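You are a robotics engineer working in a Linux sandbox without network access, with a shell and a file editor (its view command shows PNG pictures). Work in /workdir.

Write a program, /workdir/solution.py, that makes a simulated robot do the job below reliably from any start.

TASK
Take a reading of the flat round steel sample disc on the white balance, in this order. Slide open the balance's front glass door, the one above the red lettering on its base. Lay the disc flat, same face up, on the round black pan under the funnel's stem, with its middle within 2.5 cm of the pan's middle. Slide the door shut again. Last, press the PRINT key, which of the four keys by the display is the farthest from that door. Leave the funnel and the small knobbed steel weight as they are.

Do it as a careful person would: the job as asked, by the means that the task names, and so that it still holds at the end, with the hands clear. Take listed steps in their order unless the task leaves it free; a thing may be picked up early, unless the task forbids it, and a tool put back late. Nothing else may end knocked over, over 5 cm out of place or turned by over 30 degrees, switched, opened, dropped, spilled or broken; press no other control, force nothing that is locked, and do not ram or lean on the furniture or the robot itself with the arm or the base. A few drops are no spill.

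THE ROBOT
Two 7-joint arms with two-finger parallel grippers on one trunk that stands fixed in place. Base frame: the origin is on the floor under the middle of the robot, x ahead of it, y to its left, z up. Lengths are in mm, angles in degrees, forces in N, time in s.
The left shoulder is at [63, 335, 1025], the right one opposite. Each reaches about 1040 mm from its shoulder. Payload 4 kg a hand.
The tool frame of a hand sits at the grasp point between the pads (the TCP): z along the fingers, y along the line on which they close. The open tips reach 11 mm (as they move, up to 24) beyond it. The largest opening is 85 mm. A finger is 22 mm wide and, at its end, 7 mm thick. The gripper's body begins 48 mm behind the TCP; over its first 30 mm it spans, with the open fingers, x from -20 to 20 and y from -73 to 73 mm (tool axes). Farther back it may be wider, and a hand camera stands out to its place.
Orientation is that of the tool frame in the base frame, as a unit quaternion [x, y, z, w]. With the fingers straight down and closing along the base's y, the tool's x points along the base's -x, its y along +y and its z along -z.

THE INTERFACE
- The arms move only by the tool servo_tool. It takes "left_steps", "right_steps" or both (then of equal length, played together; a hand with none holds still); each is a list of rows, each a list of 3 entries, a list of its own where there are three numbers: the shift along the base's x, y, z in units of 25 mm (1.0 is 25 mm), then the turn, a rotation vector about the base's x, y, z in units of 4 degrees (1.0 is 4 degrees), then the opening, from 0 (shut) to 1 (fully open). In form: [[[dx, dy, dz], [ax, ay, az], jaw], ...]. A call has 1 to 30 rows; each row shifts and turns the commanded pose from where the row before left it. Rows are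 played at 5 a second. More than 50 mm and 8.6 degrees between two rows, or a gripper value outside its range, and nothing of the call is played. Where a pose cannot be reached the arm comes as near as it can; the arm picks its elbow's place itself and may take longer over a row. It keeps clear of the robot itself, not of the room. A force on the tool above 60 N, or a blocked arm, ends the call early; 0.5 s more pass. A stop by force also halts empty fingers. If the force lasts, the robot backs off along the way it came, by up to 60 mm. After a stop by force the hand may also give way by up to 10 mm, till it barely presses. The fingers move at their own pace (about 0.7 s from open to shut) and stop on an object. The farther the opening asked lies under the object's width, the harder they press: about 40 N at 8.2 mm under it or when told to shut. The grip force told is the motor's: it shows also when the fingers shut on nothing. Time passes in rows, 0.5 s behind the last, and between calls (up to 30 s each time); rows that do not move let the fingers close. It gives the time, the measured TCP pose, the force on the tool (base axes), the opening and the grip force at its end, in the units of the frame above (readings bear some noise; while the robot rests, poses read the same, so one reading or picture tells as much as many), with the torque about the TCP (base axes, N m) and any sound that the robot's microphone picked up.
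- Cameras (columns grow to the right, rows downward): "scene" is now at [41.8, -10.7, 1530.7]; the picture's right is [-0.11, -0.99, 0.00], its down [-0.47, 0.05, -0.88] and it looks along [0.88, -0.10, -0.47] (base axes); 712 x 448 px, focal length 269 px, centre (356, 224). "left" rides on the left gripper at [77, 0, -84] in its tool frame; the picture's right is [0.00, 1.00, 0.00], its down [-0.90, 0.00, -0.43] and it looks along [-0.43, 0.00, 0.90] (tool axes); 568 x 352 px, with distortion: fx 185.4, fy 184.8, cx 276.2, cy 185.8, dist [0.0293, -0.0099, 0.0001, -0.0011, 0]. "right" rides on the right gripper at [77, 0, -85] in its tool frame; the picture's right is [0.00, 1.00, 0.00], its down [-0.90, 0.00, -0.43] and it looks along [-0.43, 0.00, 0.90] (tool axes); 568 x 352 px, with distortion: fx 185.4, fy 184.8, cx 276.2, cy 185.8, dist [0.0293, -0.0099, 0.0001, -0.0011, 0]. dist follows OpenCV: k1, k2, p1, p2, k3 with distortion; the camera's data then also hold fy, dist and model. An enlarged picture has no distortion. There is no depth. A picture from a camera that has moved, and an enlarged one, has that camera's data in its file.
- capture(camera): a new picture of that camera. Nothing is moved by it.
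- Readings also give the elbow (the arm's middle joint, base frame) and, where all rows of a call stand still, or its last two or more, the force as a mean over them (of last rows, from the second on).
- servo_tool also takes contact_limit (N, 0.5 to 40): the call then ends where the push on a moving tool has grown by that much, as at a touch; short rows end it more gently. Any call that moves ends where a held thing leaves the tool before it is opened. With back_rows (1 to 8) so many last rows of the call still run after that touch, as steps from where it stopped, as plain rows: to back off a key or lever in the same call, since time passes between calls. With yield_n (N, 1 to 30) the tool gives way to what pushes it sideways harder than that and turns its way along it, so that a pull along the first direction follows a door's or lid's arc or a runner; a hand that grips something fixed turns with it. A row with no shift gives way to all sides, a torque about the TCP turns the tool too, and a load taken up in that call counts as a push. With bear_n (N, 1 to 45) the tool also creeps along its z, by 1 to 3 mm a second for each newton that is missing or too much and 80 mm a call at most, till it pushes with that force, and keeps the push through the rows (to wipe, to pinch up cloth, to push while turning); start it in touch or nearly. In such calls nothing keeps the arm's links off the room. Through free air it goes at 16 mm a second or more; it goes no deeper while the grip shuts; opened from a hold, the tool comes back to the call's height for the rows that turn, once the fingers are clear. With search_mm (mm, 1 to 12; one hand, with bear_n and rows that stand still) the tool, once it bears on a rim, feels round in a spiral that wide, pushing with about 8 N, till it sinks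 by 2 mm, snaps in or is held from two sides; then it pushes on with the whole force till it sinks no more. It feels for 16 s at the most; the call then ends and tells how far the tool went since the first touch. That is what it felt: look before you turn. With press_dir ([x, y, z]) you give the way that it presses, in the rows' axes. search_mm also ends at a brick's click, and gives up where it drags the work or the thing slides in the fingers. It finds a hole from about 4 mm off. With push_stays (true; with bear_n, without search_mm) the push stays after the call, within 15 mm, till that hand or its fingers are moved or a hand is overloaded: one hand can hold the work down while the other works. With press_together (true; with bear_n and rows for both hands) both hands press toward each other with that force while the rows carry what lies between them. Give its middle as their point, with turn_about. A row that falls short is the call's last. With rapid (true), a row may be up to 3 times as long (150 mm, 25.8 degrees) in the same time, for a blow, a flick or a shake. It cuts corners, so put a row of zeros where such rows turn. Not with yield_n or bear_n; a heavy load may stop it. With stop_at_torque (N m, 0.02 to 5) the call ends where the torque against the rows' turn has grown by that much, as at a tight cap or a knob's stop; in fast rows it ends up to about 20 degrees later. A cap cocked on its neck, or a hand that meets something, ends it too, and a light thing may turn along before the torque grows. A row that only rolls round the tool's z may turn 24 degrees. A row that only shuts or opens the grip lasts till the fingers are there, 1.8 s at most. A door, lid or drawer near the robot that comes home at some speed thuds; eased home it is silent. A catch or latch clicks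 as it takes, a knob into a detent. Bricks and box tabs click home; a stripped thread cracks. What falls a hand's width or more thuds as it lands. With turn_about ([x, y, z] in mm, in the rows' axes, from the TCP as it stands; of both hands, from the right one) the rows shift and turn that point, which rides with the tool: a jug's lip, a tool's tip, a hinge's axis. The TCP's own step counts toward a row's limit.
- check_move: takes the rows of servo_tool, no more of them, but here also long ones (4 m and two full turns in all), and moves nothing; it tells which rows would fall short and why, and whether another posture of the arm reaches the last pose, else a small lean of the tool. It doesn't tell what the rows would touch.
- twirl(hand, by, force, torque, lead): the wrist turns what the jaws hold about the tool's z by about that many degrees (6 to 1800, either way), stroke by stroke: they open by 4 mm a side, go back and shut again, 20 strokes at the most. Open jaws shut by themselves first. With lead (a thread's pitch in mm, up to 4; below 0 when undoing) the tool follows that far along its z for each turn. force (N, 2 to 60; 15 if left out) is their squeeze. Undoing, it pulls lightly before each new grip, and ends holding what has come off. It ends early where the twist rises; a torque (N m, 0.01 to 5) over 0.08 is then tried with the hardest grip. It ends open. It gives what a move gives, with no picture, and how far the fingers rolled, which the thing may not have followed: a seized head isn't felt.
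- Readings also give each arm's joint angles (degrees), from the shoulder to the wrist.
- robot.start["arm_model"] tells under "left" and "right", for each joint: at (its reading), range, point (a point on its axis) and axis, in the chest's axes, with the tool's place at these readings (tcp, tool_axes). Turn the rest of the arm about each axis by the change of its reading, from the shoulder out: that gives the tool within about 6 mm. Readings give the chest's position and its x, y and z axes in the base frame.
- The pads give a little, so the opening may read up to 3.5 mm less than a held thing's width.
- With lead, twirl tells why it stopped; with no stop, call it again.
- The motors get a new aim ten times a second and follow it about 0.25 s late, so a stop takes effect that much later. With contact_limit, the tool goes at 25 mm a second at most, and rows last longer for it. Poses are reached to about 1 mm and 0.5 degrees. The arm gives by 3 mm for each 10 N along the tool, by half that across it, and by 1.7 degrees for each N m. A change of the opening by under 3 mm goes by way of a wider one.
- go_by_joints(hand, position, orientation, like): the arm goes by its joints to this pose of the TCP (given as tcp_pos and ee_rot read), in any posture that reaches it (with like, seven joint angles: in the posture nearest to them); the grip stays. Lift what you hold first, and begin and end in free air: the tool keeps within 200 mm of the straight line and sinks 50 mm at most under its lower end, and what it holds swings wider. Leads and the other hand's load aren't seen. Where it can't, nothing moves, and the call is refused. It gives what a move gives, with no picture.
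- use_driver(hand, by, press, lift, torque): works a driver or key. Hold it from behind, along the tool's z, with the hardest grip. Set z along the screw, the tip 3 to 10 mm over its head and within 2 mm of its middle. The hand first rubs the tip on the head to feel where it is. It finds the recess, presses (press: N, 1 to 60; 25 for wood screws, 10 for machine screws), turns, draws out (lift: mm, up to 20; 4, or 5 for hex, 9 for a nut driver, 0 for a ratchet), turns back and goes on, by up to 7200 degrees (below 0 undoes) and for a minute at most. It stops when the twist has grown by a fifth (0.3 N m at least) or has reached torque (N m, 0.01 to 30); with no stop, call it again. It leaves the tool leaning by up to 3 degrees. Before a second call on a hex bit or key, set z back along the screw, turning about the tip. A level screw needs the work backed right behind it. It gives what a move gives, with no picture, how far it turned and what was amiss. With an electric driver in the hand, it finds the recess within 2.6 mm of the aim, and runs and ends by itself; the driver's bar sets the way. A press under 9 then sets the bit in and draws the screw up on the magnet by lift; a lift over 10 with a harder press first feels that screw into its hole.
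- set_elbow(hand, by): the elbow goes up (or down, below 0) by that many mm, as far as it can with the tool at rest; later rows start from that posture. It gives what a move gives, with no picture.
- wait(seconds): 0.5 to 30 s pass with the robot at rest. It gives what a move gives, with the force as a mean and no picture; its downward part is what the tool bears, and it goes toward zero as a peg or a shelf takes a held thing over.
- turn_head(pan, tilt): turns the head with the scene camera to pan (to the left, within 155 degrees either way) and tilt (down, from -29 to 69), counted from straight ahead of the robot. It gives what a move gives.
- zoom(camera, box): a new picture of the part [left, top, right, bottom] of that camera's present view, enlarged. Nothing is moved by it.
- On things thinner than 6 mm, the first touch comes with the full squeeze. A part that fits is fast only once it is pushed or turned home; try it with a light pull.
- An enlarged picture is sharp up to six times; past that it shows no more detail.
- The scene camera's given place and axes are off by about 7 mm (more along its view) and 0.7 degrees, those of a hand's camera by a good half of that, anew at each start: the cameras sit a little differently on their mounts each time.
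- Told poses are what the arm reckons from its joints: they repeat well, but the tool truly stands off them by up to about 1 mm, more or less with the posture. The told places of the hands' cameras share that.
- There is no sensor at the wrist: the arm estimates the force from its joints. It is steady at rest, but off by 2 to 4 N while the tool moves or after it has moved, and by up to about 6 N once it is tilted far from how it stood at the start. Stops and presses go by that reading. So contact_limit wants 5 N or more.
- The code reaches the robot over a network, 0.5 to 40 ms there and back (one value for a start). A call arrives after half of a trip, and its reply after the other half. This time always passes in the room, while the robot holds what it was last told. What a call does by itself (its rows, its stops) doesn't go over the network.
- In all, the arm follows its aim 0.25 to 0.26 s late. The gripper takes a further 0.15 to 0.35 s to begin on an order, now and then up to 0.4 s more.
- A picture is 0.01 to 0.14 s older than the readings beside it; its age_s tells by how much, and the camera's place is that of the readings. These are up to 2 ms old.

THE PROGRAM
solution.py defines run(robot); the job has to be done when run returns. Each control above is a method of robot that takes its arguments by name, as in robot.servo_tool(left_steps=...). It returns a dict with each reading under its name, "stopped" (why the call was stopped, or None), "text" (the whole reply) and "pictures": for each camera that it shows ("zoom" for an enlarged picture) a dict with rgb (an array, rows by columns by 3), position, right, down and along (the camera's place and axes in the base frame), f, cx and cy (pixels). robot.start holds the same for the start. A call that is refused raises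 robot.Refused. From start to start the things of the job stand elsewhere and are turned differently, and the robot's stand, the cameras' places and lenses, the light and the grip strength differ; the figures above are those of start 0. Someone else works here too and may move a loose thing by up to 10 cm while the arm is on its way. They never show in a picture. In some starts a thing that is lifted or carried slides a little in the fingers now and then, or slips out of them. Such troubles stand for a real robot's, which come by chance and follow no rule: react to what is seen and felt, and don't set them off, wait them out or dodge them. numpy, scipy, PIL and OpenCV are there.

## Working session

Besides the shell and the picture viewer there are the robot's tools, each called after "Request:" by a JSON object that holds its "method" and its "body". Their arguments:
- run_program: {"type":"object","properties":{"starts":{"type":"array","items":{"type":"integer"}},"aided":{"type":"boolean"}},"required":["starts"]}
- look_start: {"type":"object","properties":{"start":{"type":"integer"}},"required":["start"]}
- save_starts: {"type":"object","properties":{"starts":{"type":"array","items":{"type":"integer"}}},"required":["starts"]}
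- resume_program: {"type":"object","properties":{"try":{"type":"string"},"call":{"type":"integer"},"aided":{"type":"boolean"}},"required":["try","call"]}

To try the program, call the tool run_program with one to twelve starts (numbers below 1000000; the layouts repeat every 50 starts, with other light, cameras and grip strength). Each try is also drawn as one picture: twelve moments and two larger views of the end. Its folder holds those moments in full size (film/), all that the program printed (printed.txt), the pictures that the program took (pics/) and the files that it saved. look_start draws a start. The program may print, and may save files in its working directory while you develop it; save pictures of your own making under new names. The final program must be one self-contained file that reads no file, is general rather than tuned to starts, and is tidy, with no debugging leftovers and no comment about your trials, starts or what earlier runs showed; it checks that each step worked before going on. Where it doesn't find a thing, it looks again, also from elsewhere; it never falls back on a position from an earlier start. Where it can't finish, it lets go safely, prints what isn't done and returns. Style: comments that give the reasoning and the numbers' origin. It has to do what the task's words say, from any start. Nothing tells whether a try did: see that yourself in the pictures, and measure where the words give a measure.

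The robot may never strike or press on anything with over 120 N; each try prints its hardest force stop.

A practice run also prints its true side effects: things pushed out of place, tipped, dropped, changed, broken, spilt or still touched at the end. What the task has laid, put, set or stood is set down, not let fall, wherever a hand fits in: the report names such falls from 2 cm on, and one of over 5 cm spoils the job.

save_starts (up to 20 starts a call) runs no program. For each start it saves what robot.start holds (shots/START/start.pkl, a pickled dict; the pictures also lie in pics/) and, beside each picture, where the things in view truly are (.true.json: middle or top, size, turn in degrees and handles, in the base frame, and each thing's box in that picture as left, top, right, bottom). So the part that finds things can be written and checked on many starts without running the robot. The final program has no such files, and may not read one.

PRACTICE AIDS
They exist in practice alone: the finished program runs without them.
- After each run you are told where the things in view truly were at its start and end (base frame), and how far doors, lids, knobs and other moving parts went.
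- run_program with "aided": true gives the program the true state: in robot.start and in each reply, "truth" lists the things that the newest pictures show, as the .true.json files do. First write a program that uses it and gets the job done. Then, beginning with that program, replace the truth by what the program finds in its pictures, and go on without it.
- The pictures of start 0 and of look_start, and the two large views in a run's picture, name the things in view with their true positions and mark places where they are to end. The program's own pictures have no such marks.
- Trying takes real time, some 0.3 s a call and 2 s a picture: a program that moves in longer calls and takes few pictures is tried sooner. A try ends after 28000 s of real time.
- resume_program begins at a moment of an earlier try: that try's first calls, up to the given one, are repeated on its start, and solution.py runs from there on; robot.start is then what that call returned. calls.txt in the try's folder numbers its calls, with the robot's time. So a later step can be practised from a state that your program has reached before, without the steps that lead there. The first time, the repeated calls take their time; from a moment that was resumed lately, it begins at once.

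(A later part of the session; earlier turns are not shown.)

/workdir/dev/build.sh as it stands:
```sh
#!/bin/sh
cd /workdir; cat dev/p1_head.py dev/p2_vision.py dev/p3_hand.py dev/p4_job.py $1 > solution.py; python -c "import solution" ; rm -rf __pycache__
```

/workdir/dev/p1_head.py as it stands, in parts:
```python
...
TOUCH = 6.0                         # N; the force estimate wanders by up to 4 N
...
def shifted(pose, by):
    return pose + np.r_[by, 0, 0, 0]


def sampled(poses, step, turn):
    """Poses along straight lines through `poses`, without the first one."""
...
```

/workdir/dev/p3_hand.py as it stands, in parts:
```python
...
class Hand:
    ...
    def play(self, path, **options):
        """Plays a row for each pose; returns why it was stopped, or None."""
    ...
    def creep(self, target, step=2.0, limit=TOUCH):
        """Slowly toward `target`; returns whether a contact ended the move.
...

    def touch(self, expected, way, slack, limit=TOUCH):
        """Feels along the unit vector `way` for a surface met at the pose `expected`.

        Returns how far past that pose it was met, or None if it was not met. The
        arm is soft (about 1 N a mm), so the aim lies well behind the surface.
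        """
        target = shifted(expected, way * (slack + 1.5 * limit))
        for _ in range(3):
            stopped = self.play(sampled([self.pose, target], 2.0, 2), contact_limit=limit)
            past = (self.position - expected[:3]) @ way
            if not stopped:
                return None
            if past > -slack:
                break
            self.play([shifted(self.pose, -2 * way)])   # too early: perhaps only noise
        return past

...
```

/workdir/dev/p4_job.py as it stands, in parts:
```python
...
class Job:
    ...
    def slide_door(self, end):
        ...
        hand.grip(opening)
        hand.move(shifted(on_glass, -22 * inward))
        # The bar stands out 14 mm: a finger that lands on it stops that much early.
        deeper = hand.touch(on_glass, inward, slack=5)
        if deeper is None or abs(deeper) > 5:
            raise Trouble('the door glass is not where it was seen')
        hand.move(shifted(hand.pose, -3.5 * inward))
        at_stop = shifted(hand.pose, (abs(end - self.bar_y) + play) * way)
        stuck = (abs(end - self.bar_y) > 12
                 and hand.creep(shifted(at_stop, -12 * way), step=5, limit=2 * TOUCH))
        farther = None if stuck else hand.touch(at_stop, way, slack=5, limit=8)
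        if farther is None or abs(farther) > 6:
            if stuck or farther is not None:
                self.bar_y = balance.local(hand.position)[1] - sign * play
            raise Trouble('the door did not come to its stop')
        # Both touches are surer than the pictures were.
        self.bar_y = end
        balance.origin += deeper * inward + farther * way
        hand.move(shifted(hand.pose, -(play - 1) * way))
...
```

```bash
cd /workdir; ls runs/011_start16; cut -c1-210 runs/011_start43/log.txt
```

```text
calls.txt
film
film.png
log.txt
pics
pics.pkl
printed.txt
solution.py
1 5.4 _run_code/survey/move l 24 [299.9, 570.5, 1210.0] F [1.4, 2.3, -0.5] w 85.3 J [1, 1, 52, 75, -5, 100, 49]  
2 10.5 survey/get_ready/move r 23 [338.9, -140.4, 1199.8] F [2.4, 1.0, -1.7] w 85.3 J [43, 3, 11, 74, -1, 101, -33]  
3 12.2 survey/find_balance/move r 6 [369.4, -189.7, 1189.5] F [2.6, 0.9, -1.7] w 85.3 J [48, -21, -6, 114, 40, 61, -66]  
4 capture survey/find_balance/capture ([220.0, -91.0, 914.0], 0)
5 zoom survey/find_balance/zoom ([220.0, -91.0, 914.0], 0)
    fit_views ([-0.0, 0.0, 0.0, -0.0, -0.0, -0.0], [592.5, 174.7, 904.7, 0.1], 0.99)
7 14.9 calibrate/travel/move r 8 [-191.4, -189.5, 169.7] F [1.3, -2.4, -3.0] w 85.3 J [51, 10, -23, 112, 63, 60, -109]  
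8 zoom survey/calibrate/zoom ([220.0, -91.0, 914.0], 0)
10 16.6 calibrate/travel/move r 6 [-200.5, -39.8, 189.1] F [2.2, -1.4, -3.1] w 85.3 J [63, 27, -22, 84, 63, 75, -104]  
11 zoom survey/calibrate/zoom ([220.0, -91.0, 914.0], 0)
12 zoom survey/calibrate/zoom ([220.0, -91.0, 914.0], 0)
    fit_views ([-4.6, 2.6, -7.5, -0.1, -0.1, 0.0], [587.0, 179.1, 909.5, 0.1], 0.85)
14 17.9 slide_door/travel/move r 2 [-168.2, -90.9, 159.6] F [3.3, -0.6, -3.5] w 85.3 J [70, 26, -12, 104, 80, 71, -126]  
15 19.4 slide_door/grip r 1 [-168.7, -90.8, 159.7] F [1.5, 0.7, -2.5] w 24.4 J [70, 26, -12, 103, 79, 71, -126]  
16 20.3 slide_door/move r 1 [-145.2, -91.1, 159.6] F [1.1, -1.7, -1.4] w 24.4 J [68, 27, -11, 102, 81, 69, -125]  
17 23.9 slide_door/touch r 19 [-122.7, -90.5, 160.1] F [0.8, 0.0, -2.9] w 24.4 J [65, 28, -10, 101, 82, 66, -123]  stopped in row 16 (right hand): the force on the tool changed by as much as was asked; the
18 24.6 slide_door/move r 1 [-125.8, -90.4, 159.8] F [3.3, -2.7, -3.2] w 24.4 J [66, 27, -10, 101, 82, 67, -124]  
19 31.1 slide_door/creep r 30 [-125.6, 56.3, 160.1] F [2.1, -1.9, -1.3] w 24.4 J [72, 44, -10, 69, 77, 74, -109]  
20 32.1 slide_door/creep r 2 [-125.4, 65.4, 159.8] F [2.2, -2.1, -1.4] w 24.4 J [72, 45, -10, 67, 77, 75, -108]  
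21 34.6 slide_door/touch r 15 [-125.4, 77.6, 159.6] F [2.4, -3.1, -2.8] w 24.7 J [73, 47, -10, 63, 76, 76, -106]  stopped in row 10 (right hand): the force on the tool changed by as much as was asked; the
22 35.3 slide_door/move r 1 [-125.3, 71.7, 159.3] F [2.1, -1.7, -3.3] w 24.4 J [73, 46, -10, 66, 77, 75, -108]  
23 37.0 slide_door/back_off/move r 6 [-160.2, 71.3, 165.9] F [4.1, -1.3, -3.4] w 24.4 J [76, 45, -10, 67, 76, 78, -109]  
24 37.7 slide_door/back_off/move r 1 [-160.1, 71.3, 175.7] F [3.1, -1.1, -3.6] w 24.4 J [76, 44, -10, 67, 75, 78, -107]  
    slide_door [586.8, 179.2, 909.5]
26 40.0 find_disc/look_over/move r 8 [-257.1, -113.1, 274.2] F [1.6, 0.1, -0.1] w 24.4 J [47, 19, -27, 61, 23, 95, -69]  
27 41.5 find_disc/look_over/grip r 1 [-257.1, -112.9, 273.8] F [1.3, -0.4, -0.5] w 85.3 J [47, 19, -27, 61, 23, 95, -69]  
28 capture find_disc/look_over/capture ([220.0, -91.0, 914.0], 0)
    look_over (False, [([-171.6, 202.0], 23)])
30 46.0 find_disc/look_over/move r 10 [-247.7, -400.1, 290.7] F [0.8, -1.1, -0.4] w 85.3 J [10, 0, -9, 79, 0, 101, -20]  
31 46.7 find_disc/look_over/grip r 1 [-247.8, -399.6, 290.7] F [0.9, -0.3, -0.1] w 85.3 J [10, 0, -9, 79, 0, 101, -20]  
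32 capture find_disc/look_over/capture ([220.0, -91.0, 914.0], 0)
33 zoom look_over/see_disc/zoom ([220.0, -91.0, 914.0], 0)
    locate_disc ([218.5, -89.0, 913.5], 'off', [-0.5, -2.0, 0.0], 'label', 0.74)
    look_over (True, [([-171.6, 202.0], 23), ([-404.1, -325.8], 20)])
35 50.4 find_disc/look_over/move r 5 [-258.0, -267.1, 290.3] F [1.6, -0.9, -0.9] w 85.3 J [25, 8, -20, 69, 2, 102, -44]  
36 51.1 find_disc/look_over/grip r 1 [-257.8, -267.6, 290.3] F [2.3, -1.6, 0.1] w 85.3 J [25, 8, -20, 70, 2, 102, -44]  
37 capture find_disc/look_over/capture ([220.0, -91.0, 914.0], 0)
38 zoom look_over/see_disc/zoom ([220.0, -91.0, 914.0], 0)
    locate_disc ([218.5, -90.5, 913.5], 'off', [-0.5, -3.5, 0.0], 'label', 0.65)
    look_over (True, [([-171.6, 202.0], 23), ([-396.1, -325.8], 20)])
    find_disc [-368.6, -269.3, 4.0]
41 56.1 load_disc/plan_pick/move r 8 [-369.4, -269.4, 102.7] F [1.4, -0.1, 0.2] w 85.3 J [28, 0, -26, 112, 0, 66, -25]  
    plan_pick ('right', [30.1, 0.0, 90.0], 'lift', 15, ([-215.0, -15.0, 22.1], [-59.9, 0.0, 90.0]))
42 57.4 load_disc/pick/grip r 1 [-369.3, -269.4, 102.8] F [2.3, -0.8, 0.0] w 68.1 J [28, 0, -26, 112, 0, 66, -25]  
43 58.1 load_disc/pick/creep r 1 [-369.3, -269.4, 102.8] F [2.2, -0.3, -0.6] w 68.1 J [28, 0, -26, 112, 0, 66, -25]  
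44 zoom pick/see_disc/zoom ([220.0, -91.0, 914.0], 0)
    locate_disc ([218.5, -91.5, 913.5], 'off', [0.0, -1.0, 0.0], 'label', 0.95)
45 61.5 load_disc/pick/creep r 14 [-369.4, -270.3, 33.5] F [2.6, -1.2, -0.6] w 68.1 J [30, 6, -27, 121, 3, 52, -29]  
46 zoom pick/see_disc/zoom ([220.0, -91.0, 914.0], 0)
    locate_disc ([218.0, -92.5, 913.5], 'off', [-0.5, -1.0, 0.0], 'label', 0.85)
47 62.3 load_disc/pick/move r 1 [-369.2, -271.3, 29.5] F [1.3, 0.4, -2.2] w 68.1 J [30, 6, -27, 122, 3, 51, -29]  
48 64.6 load_disc/pick/touch r 14 [-369.1, -271.8, 17.7] F [0.7, -0.2, 1.6] w 68.1 J [31, 8, -27, 123, 4, 49, -31]  stopped in row 9 (right hand): the force on the tool changed by as much as was asked; the 
49 65.3 load_disc/pick/move r 1 [-369.3, -271.6, 22.3] F [1.6, -0.3, -1.4] w 68.1 J [30, 7, -27, 123, 3, 50, -30]  
50 zoom pick/see_disc/zoom ([220.0, -91.0, 914.0], 0)
    locate_disc ([218.5, -92.5, 914.3], 'off', [0.5, 0.0, 0.0], 'label', 0.84)
51 67.0 load_disc/pick/grip r 1 [-369.3, -271.5, 22.3] F [2.5, 0.7, -2.0] w 49.1 J [30, 7, -27, 123, 3, 50, -30]  
    pick (True, [586.8, 179.2, 910.3])
52 67.7 load_disc/carry/move r 1 [-369.5, -269.1, 36.0] F [1.2, -0.5, -2.9] w 49.1 J [30, 6, -27, 121, 3, 52, -30]  
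53 68.4 load_disc/carry/move r 1 [-369.4, -269.1, 35.7] F [1.5, -0.7, -2.8] w 49.1 J [30, 6, -27, 121, 3, 52, -30]  
54 73.0 load_disc/carry/move r 20 [-214.9, -15.4, 36.0] F [0.7, 0.9, -4.5] w 49.1 J [55, 41, -4, 63, 2, 74, -119]  
55 76.0 load_disc/lay_down/creep r 11 [-214.3, -14.8, 22.6] F [2.3, -2.2, 0.1] w 49.1 J [55, 42, -3, 64, 2, 72, -119]  stopped in row 11 (right hand): the force on the tool changed by as much as was asked; the
56 76.7 load_disc/lay_down/creep r 1 [-214.4, -15.0, 24.2] F [2.0, -1.5, -3.4] w 49.1 J [55, 42, -3, 64, 2, 72, -119]  
57 78.2 load_disc/lay_down/creep r 3 [-215.0, -15.0, 22.6] F [2.1, -0.8, 0.0] w 49.1 J [55, 42, -3, 64, 2, 72, -119]  stopped in row 3 (right hand): the force on the tool changed by as much as was asked; the 
58 78.9 _run_code/load_disc/lay_down r 1 [-215.1, -15.0, 23.9] F [2.1, 0.4, -2.3] w 49.1 J [55, 42, -3, 64, 2, 72, -119]  
59 80.0 load_disc/lay_down/grip r 1 [-215.0, -14.9, 24.3] F [1.3, -0.1, -0.9] w 58.0 J [55, 42, -3, 64, 2, 73, -119]  
60 81.8 load_disc/back_off/move r 6 [-215.0, -14.9, 100.2] F [0.7, 0.2, -2.6] w 58.0 J [56, 40, -3, 54, 2, 84, -119]  
62 84.3 find_disc/look_over/move r 10 [-256.6, -113.8, 272.7] F [1.4, -1.2, -2.4] w 58.0 J [56, 18, -12, 61, 17, 94, -65]  
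63 85.6 find_disc/look_over/grip r 1 [-256.5, -114.0, 272.9] F [1.2, 0.2, -2.3] w 85.3 J [56, 18, -12, 61, 17, 94, -65]  
64 capture find_disc/look_over/capture ([374.0, 162.0, 914.0], 0)
65 zoom look_over/see_disc/zoom ([374.0, 162.0, 914.0], 0)
    locate_disc ([373.0, 162.5, 914.3], 'off', [-2.0, -0.5, 0.0], 'label', 0.79)
    look_over (True, [([-396.1, -325.8], 20)])
    find_disc [-213.8, -16.5, 4.0]
67 check load_disc/plan_pick/can_follow right hand would fall short: row 3 (row 3: the arm would meet the other arm; short by 5.0 mm and 0.0 degrees; another posture of the arm reaches the last pose)
70 90.7 load_disc/plan_pick/move r 9 [-223.5, -20.0, 100.1] F [2.7, -0.4, -3.1] w 85.3 J [86, 31, 1, 109, 87, 58, -135]  
    plan_pick ('right', [15.1, 0.0, 25.0], 'lift', 15, False)
71 91.8 load_disc/pick/grip r 1 [-223.5, -19.7, 100.0] F [3.0, -1.6, -2.0] w 68.1 J [86, 31, 1, 109, 87, 58, -135]  
72 92.5 load_disc/pick/creep r 1 [-223.5, -19.7, 100.0] F [3.3, -1.7, -2.3] w 68.1 J [86, 31, 1, 109, 87, 58, -135]  
73 zoom pick/see_disc/zoom ([374.0, 162.0, 914.0], 0)
    locate_disc ([372.5, 161.0, 914.3], 'off', [-0.5, -1.5, 0.0], 'label', 0.75)
74 95.9 load_disc/pick/creep r 14 [-223.6, -20.8, 31.2] F [0.9, 0.1, -2.6] w 68.1 J [86, 39, 1, 111, 93, 58, -148]  
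75 zoom pick/see_disc/zoom ([374.0, 162.0, 914.0], 0)
    locate_disc ([373.5, 161.0, 914.3], 'off', [1.0, 0.0, 0.0], 'label', 0.83)
76 96.7 load_disc/pick/move r 1 [-222.2, -20.9, 27.6] F [2.9, -0.6, -1.3] w 68.1 J [86, 40, 1, 112, 94, 58, -148]  
77 99.1 load_disc/pick/touch r 13 [-222.2, -21.0, 16.7] F [2.9, -0.6, -0.1] w 68.1 J [86, 41, 1, 112, 95, 58, -151]  stopped in row 9 (right hand): the force on the tool changed by as much as was asked; the 
78 99.8 load_disc/pick/move r 1 [-222.5, -21.1, 19.9] F [1.9, -3.1, -2.0] w 68.1 J [86, 41, 1, 112, 95, 58, -150]  
79 zoom pick/see_disc/zoom ([374.0, 162.0, 914.0], 0)
    locate_disc ([373.0, 161.0, 913.9], 'off', [-0.5, 0.0, 0.0], 'label', 0.78)
80 101.5 load_disc/pick/grip r 1 [-222.4, -20.6, 20.8] F [2.8, -1.3, -1.2] w 49.1 J [86, 41, 1, 112, 94, 58, -150]  
    pick (True, [586.8, 179.2, 909.9])
81 102.4 load_disc/carry/move r 2 [-223.6, -19.3, 35.6] F [3.7, 0.0, -4.4] w 49.1 J [85, 38, 0, 111, 93, 57, -147]  
82 103.1 load_disc/carry/move r 1 [-223.6, -19.2, 35.3] F [3.2, -0.4, -5.1] w 49.1 J [85, 38, 0, 111, 93, 57, -147]  
83 104.4 load_disc/carry/move r 4 [-174.9, -15.1, 34.7] F [0.7, -0.1, -3.9] w 49.1 J [82, 45, 1, 95, 78, 64, -135]  
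84 106.3 put_on_pan/carry/move r 7 [-160.6, -15.0, 126.9] F [1.1, -2.4, -5.3] w 49.1 J [80, 36, 0, 90, 74, 66, -121]  
85 zoom put_on_pan/see_disc/zoom ([436.0, 164.0, 1020.0], 1)
    locate_disc ([434.3, 164.1, 1020.9], 'off', [-2.5, 0.0, -0.0], 'label', 0.7)
86 108.5 put_on_pan/carry/move r 8 [-46.6, -15.8, 125.2] F [1.4, -2.3, -3.9] w 49.1 J [69, 40, 3, 84, 77, 56, -115]  
87 110.4 put_on_pan/lay_down/creep r 7 [-46.9, -15.1, 116.7] F [1.4, -0.7, -0.5] w 49.1 J [70, 41, 3, 84, 78, 56, -117]  
88 111.5 put_on_pan/lay_down/grip r 1 [-46.9, -15.1, 115.1] F [3.9, -1.1, -0.9] w 58.0 J [70, 41, 3, 84, 78, 56, -117]  
89 113.2 load_disc/back_off/move r 6 [-82.2, -15.2, 121.5] F [3.1, -1.6, -2.1] w 58.0 J [73, 39, 3, 87, 77, 59, -118]  
90 114.8 load_disc/back_off/move r 5 [-150.8, -14.9, 131.7] F [1.7, -1.1, -2.2] w 58.0 J [79, 36, 1, 90, 74, 65, -121]  
92 115.5 look_at_pan/travel/move r 1 [-150.8, -14.9, 149.9] F [4.5, -0.5, -2.2] w 58.0 J [79, 35, 1, 89, 73, 66, -118]  
93 zoom find_disc/look_at_pan/zoom ([550.0, 164.0, 1010.0], 0)
    fit_views ([-4.6, 2.6, -7.5, -0.1, -0.1, 0.0], [586.2, 178.8, 909.9, 0.1], 0.87)
    locate_disc ([549.9, 164.0, 1009.9], 'off', [-36.3, -14.8, 0.0], 'label', 0.74)
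    find_disc [-36.3, -14.8, 100.0]
94 116.9 load_disc/seat_disc/grip r 1 [-150.7, -14.8, 149.9] F [4.5, 0.9, -1.7] w 15.6 J [79, 35, 1, 89, 73, 66, -118]  
95 118.2 load_disc/seat_disc/move r 4 [-102.1, -15.2, 127.5] F [2.4, -0.1, -2.8] w 15.6 J [75, 38, 2, 88, 76, 61, -118]  
96 119.6 load_disc/seat_disc/move r 4 [-83.4, -14.7, 119.8] F [1.6, -2.1, -2.9] w 15.6 J [73, 39, 3, 87, 77, 59, -118]  
97 123.5 load_disc/seat_disc/creep r 17 [-51.5, -14.8, 119.8] F [2.3, -0.4, -2.0] w 15.6 J [70, 40, 3, 84, 77, 56, -116]  
98 125.2 load_disc/back_off/move r 6 [-86.3, -14.8, 126.6] F [2.7, -0.9, -3.8] w 15.6 J [73, 38, 3, 87, 76, 59, -118]  
99 126.7 load_disc/back_off/move r 5 [-150.3, -15.0, 135.7] F [3.5, -1.1, -2.6] w 15.6 J [79, 36, 1, 90, 74, 65, -120]  
101 127.4 look_at_pan/travel/move r 1 [-150.5, -15.1, 150.2] F [0.8, -1.2, -0.4] w 15.6 J [79, 35, 1, 88, 73, 66, -117]  
102 zoom find_disc/look_at_pan/zoom ([577.0, 164.0, 1010.0], 0)
    fit_views ([-4.6, 2.6, -7.5, -0.1, -0.1, 0.0], [586.3, 178.6, 909.9, 0.1], 0.88)
    locate_disc ([577.0, 164.3, 1009.9], 'off', [-9.3, -14.3, 0.0], 'label', 0.78)
    find_disc [-9.3, -14.3, 100.0]
104 128.7 slide_door/travel/move r 3 [-167.8, 69.4, 160.1] F [2.2, -0.6, -2.4] w 15.6 J [82, 44, 0, 68, 68, 73, -107]  
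105 129.8 slide_door/grip r 1 [-167.9, 68.6, 160.0] F [1.6, -0.3, -4.3] w 23.7 J [82, 44, 0, 68, 68, 73, -108]  
106 130.6 slide_door/move r 1 [-145.7, 69.3, 159.3] F [3.0, -0.5, -1.8] w 23.7 J [80, 44, 0, 67, 69, 71, -106]  
107 134.6 slide_door/touch r 19 [-121.7, 70.0, 160.0] F [0.9, -2.8, -2.5] w 23.7 J [78, 45, 0, 66, 69, 69, -105]  stopped in row 17 (right hand): the force on the tool changed by as much as was asked; the
108 135.3 slide_door/move r 1 [-124.2, 68.5, 159.9] F [2.7, 0.1, -3.1] w 23.7 J [78, 45, 0, 66, 69, 69, -105]  
109 141.8 slide_door/creep r 30 [-125.0, -78.6, 159.7] F [3.1, -1.5, -4.1] w 23.7 J [76, 28, 3, 99, 76, 61, -120]  
110 142.7 slide_door/creep r 2 [-125.2, -88.3, 160.0] F [1.9, -0.8, -2.8] w 23.7 J [76, 27, 3, 101, 77, 60, -121]  
111 145.2 slide_door/touch r 15 [-124.7, -99.3, 159.9] F [4.0, 0.8, -4.4] w 23.7 J [75, 25, 3, 104, 78, 59, -122] thud stopped in row 10 (right hand): the force on the tool changed by as much as was asked; the
112 145.9 slide_door/move r 1 [-125.5, -92.0, 160.5] F [4.1, -0.1, -2.2] w 23.7 J [75, 26, 3, 102, 78, 60, -122]  
113 147.6 slide_door/back_off/move r 6 [-160.7, -91.3, 166.6] F [2.5, 0.0, -4.3] w 23.7 J [79, 25, 1, 103, 75, 64, -121]  
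114 148.3 slide_door/back_off/move r 1 [-160.8, -91.7, 176.6] F [2.5, -0.3, -3.5] w 23.7 J [79, 24, 1, 102, 74, 65, -120]  
    slide_door [587.6, 177.9, 909.9]
116 151.1 use/travel/move r 11 [-218.3, -368.8, 280.7] F [2.6, -0.8, -1.7] w 23.7 J [72, -21, 6, 115, 49, 70, -76]  
117 154.2 press_print/use/move r 13 [-289.0, -747.8, 300.4] F [2.2, -0.4, -0.4] w 23.7 J [69, -32, 65, 76, 32, 110, 7]  
118 157.8 use/get_ready/move l 15 [-247.6, -38.3, 289.6] F [0.6, -0.9, -0.3] w 85.3 J [30, 4, -3, 74, 0, 101, -34]  
119 159.5 press_print/use/move l 6 [-216.9, 11.2, 279.2] F [1.8, 3.0, -2.9] w 85.3 J [31, -22, -15, 114, 33, 56, -59]  
121 161.0 calibrate/travel/move l 4 [-199.9, -40.2, 189.0] F [1.3, 3.8, -5.3] w 85.3 J [22, -10, -33, 125, 52, 45, -89]  
122 zoom use/calibrate/zoom ([577.0, 164.0, 1010.0], 0)
123 zoom use/calibrate/zoom ([577.0, 164.0, 1010.0], 0)
    fit_views ([3.6, -0.5, -5.2, 0.2, 0.1, -0.3], [587.5, 178.0, 909.8, 0.1], 0.8)
125 163.1 press_print/travel/move l 7 [-137.1, -230.3, 148.3] F [2.0, 2.2, -4.7] w 85.3 J [43, 32, -38, 82, 62, 85, -86]  
126 164.6 _run_code/press_print/grip l 1 [-137.3, -230.8, 148.1] F [0.8, 3.0, -2.2] w 0.0 J [43, 33, -38, 82, 62, 85, -87]  
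127 167.1 _run_code/press_print/move l 10 [54.0, -205.8, 118.6] F [1.1, 3.4, -1.3] w 0.0 J [31, 44, -34, 65, 68, 74, -69]  
128 168.4 _run_code/press_print/move l 4 [53.1, -194.5, 82.0] F [2.0, 2.5, -2.7] w 0.0 J [30, 45, -32, 71, 69, 70, -74]  
129 170.5 _run_module_as_main/_run_code/press_print l 8 [52.7, -192.5, 73.9] F [1.8, -0.2, 1.7] w 0.0 J [30, 45, -32, 73, 70, 69, -75] click 
130 171.8 _run_code/press_print/move l 3 [53.1, -206.1, 118.7] F [1.9, 1.7, -2.3] w 0.0 J [32, 44, -32, 66, 67, 74, -69]  
131 174.3 _run_code/press_print/move l 10 [-137.3, -230.4, 149.0] F [2.2, 2.3, -1.6] w 0.0 J [44, 32, -37, 82, 61, 84, -86]  
```

```bash
cd /workdir; python - <<'E'
import re
p='dev/p3_hand.py'; s=open(p).read()
s=s.replace("def touch(self, expected, way, slack, limit=TOUCH):","def touch(self, expected, way, slack, limit=TOUCH, step=2.0):")
s=s.replace("stopped = self.play(sampled([self.pose, target], 2.0, 2), contact_limit=limit)\n            past","stopped = self.play(sampled([self.pose, target], step, 2), contact_limit=limit)\n            past")
open(p,'w').write(s)
p='dev/p4_job.py'; s=open(p).read()
s=s.replace("hand.touch(at_stop, way, slack=5, limit=8)","hand.touch(at_stop, way, slack=5, limit=8, step=0.8)   # eased home")
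s=s.replace("abs(end - self.bar_y) > 12\n                 and hand.creep(shifted(at_stop, -12 * way)","abs(end - self.bar_y) > 8\n                 and hand.creep(shifted(at_stop, -8 * way)")
open(p,'w').write(s)
E
dev/build.sh dev/spy.py
```

```text
(no output)
```

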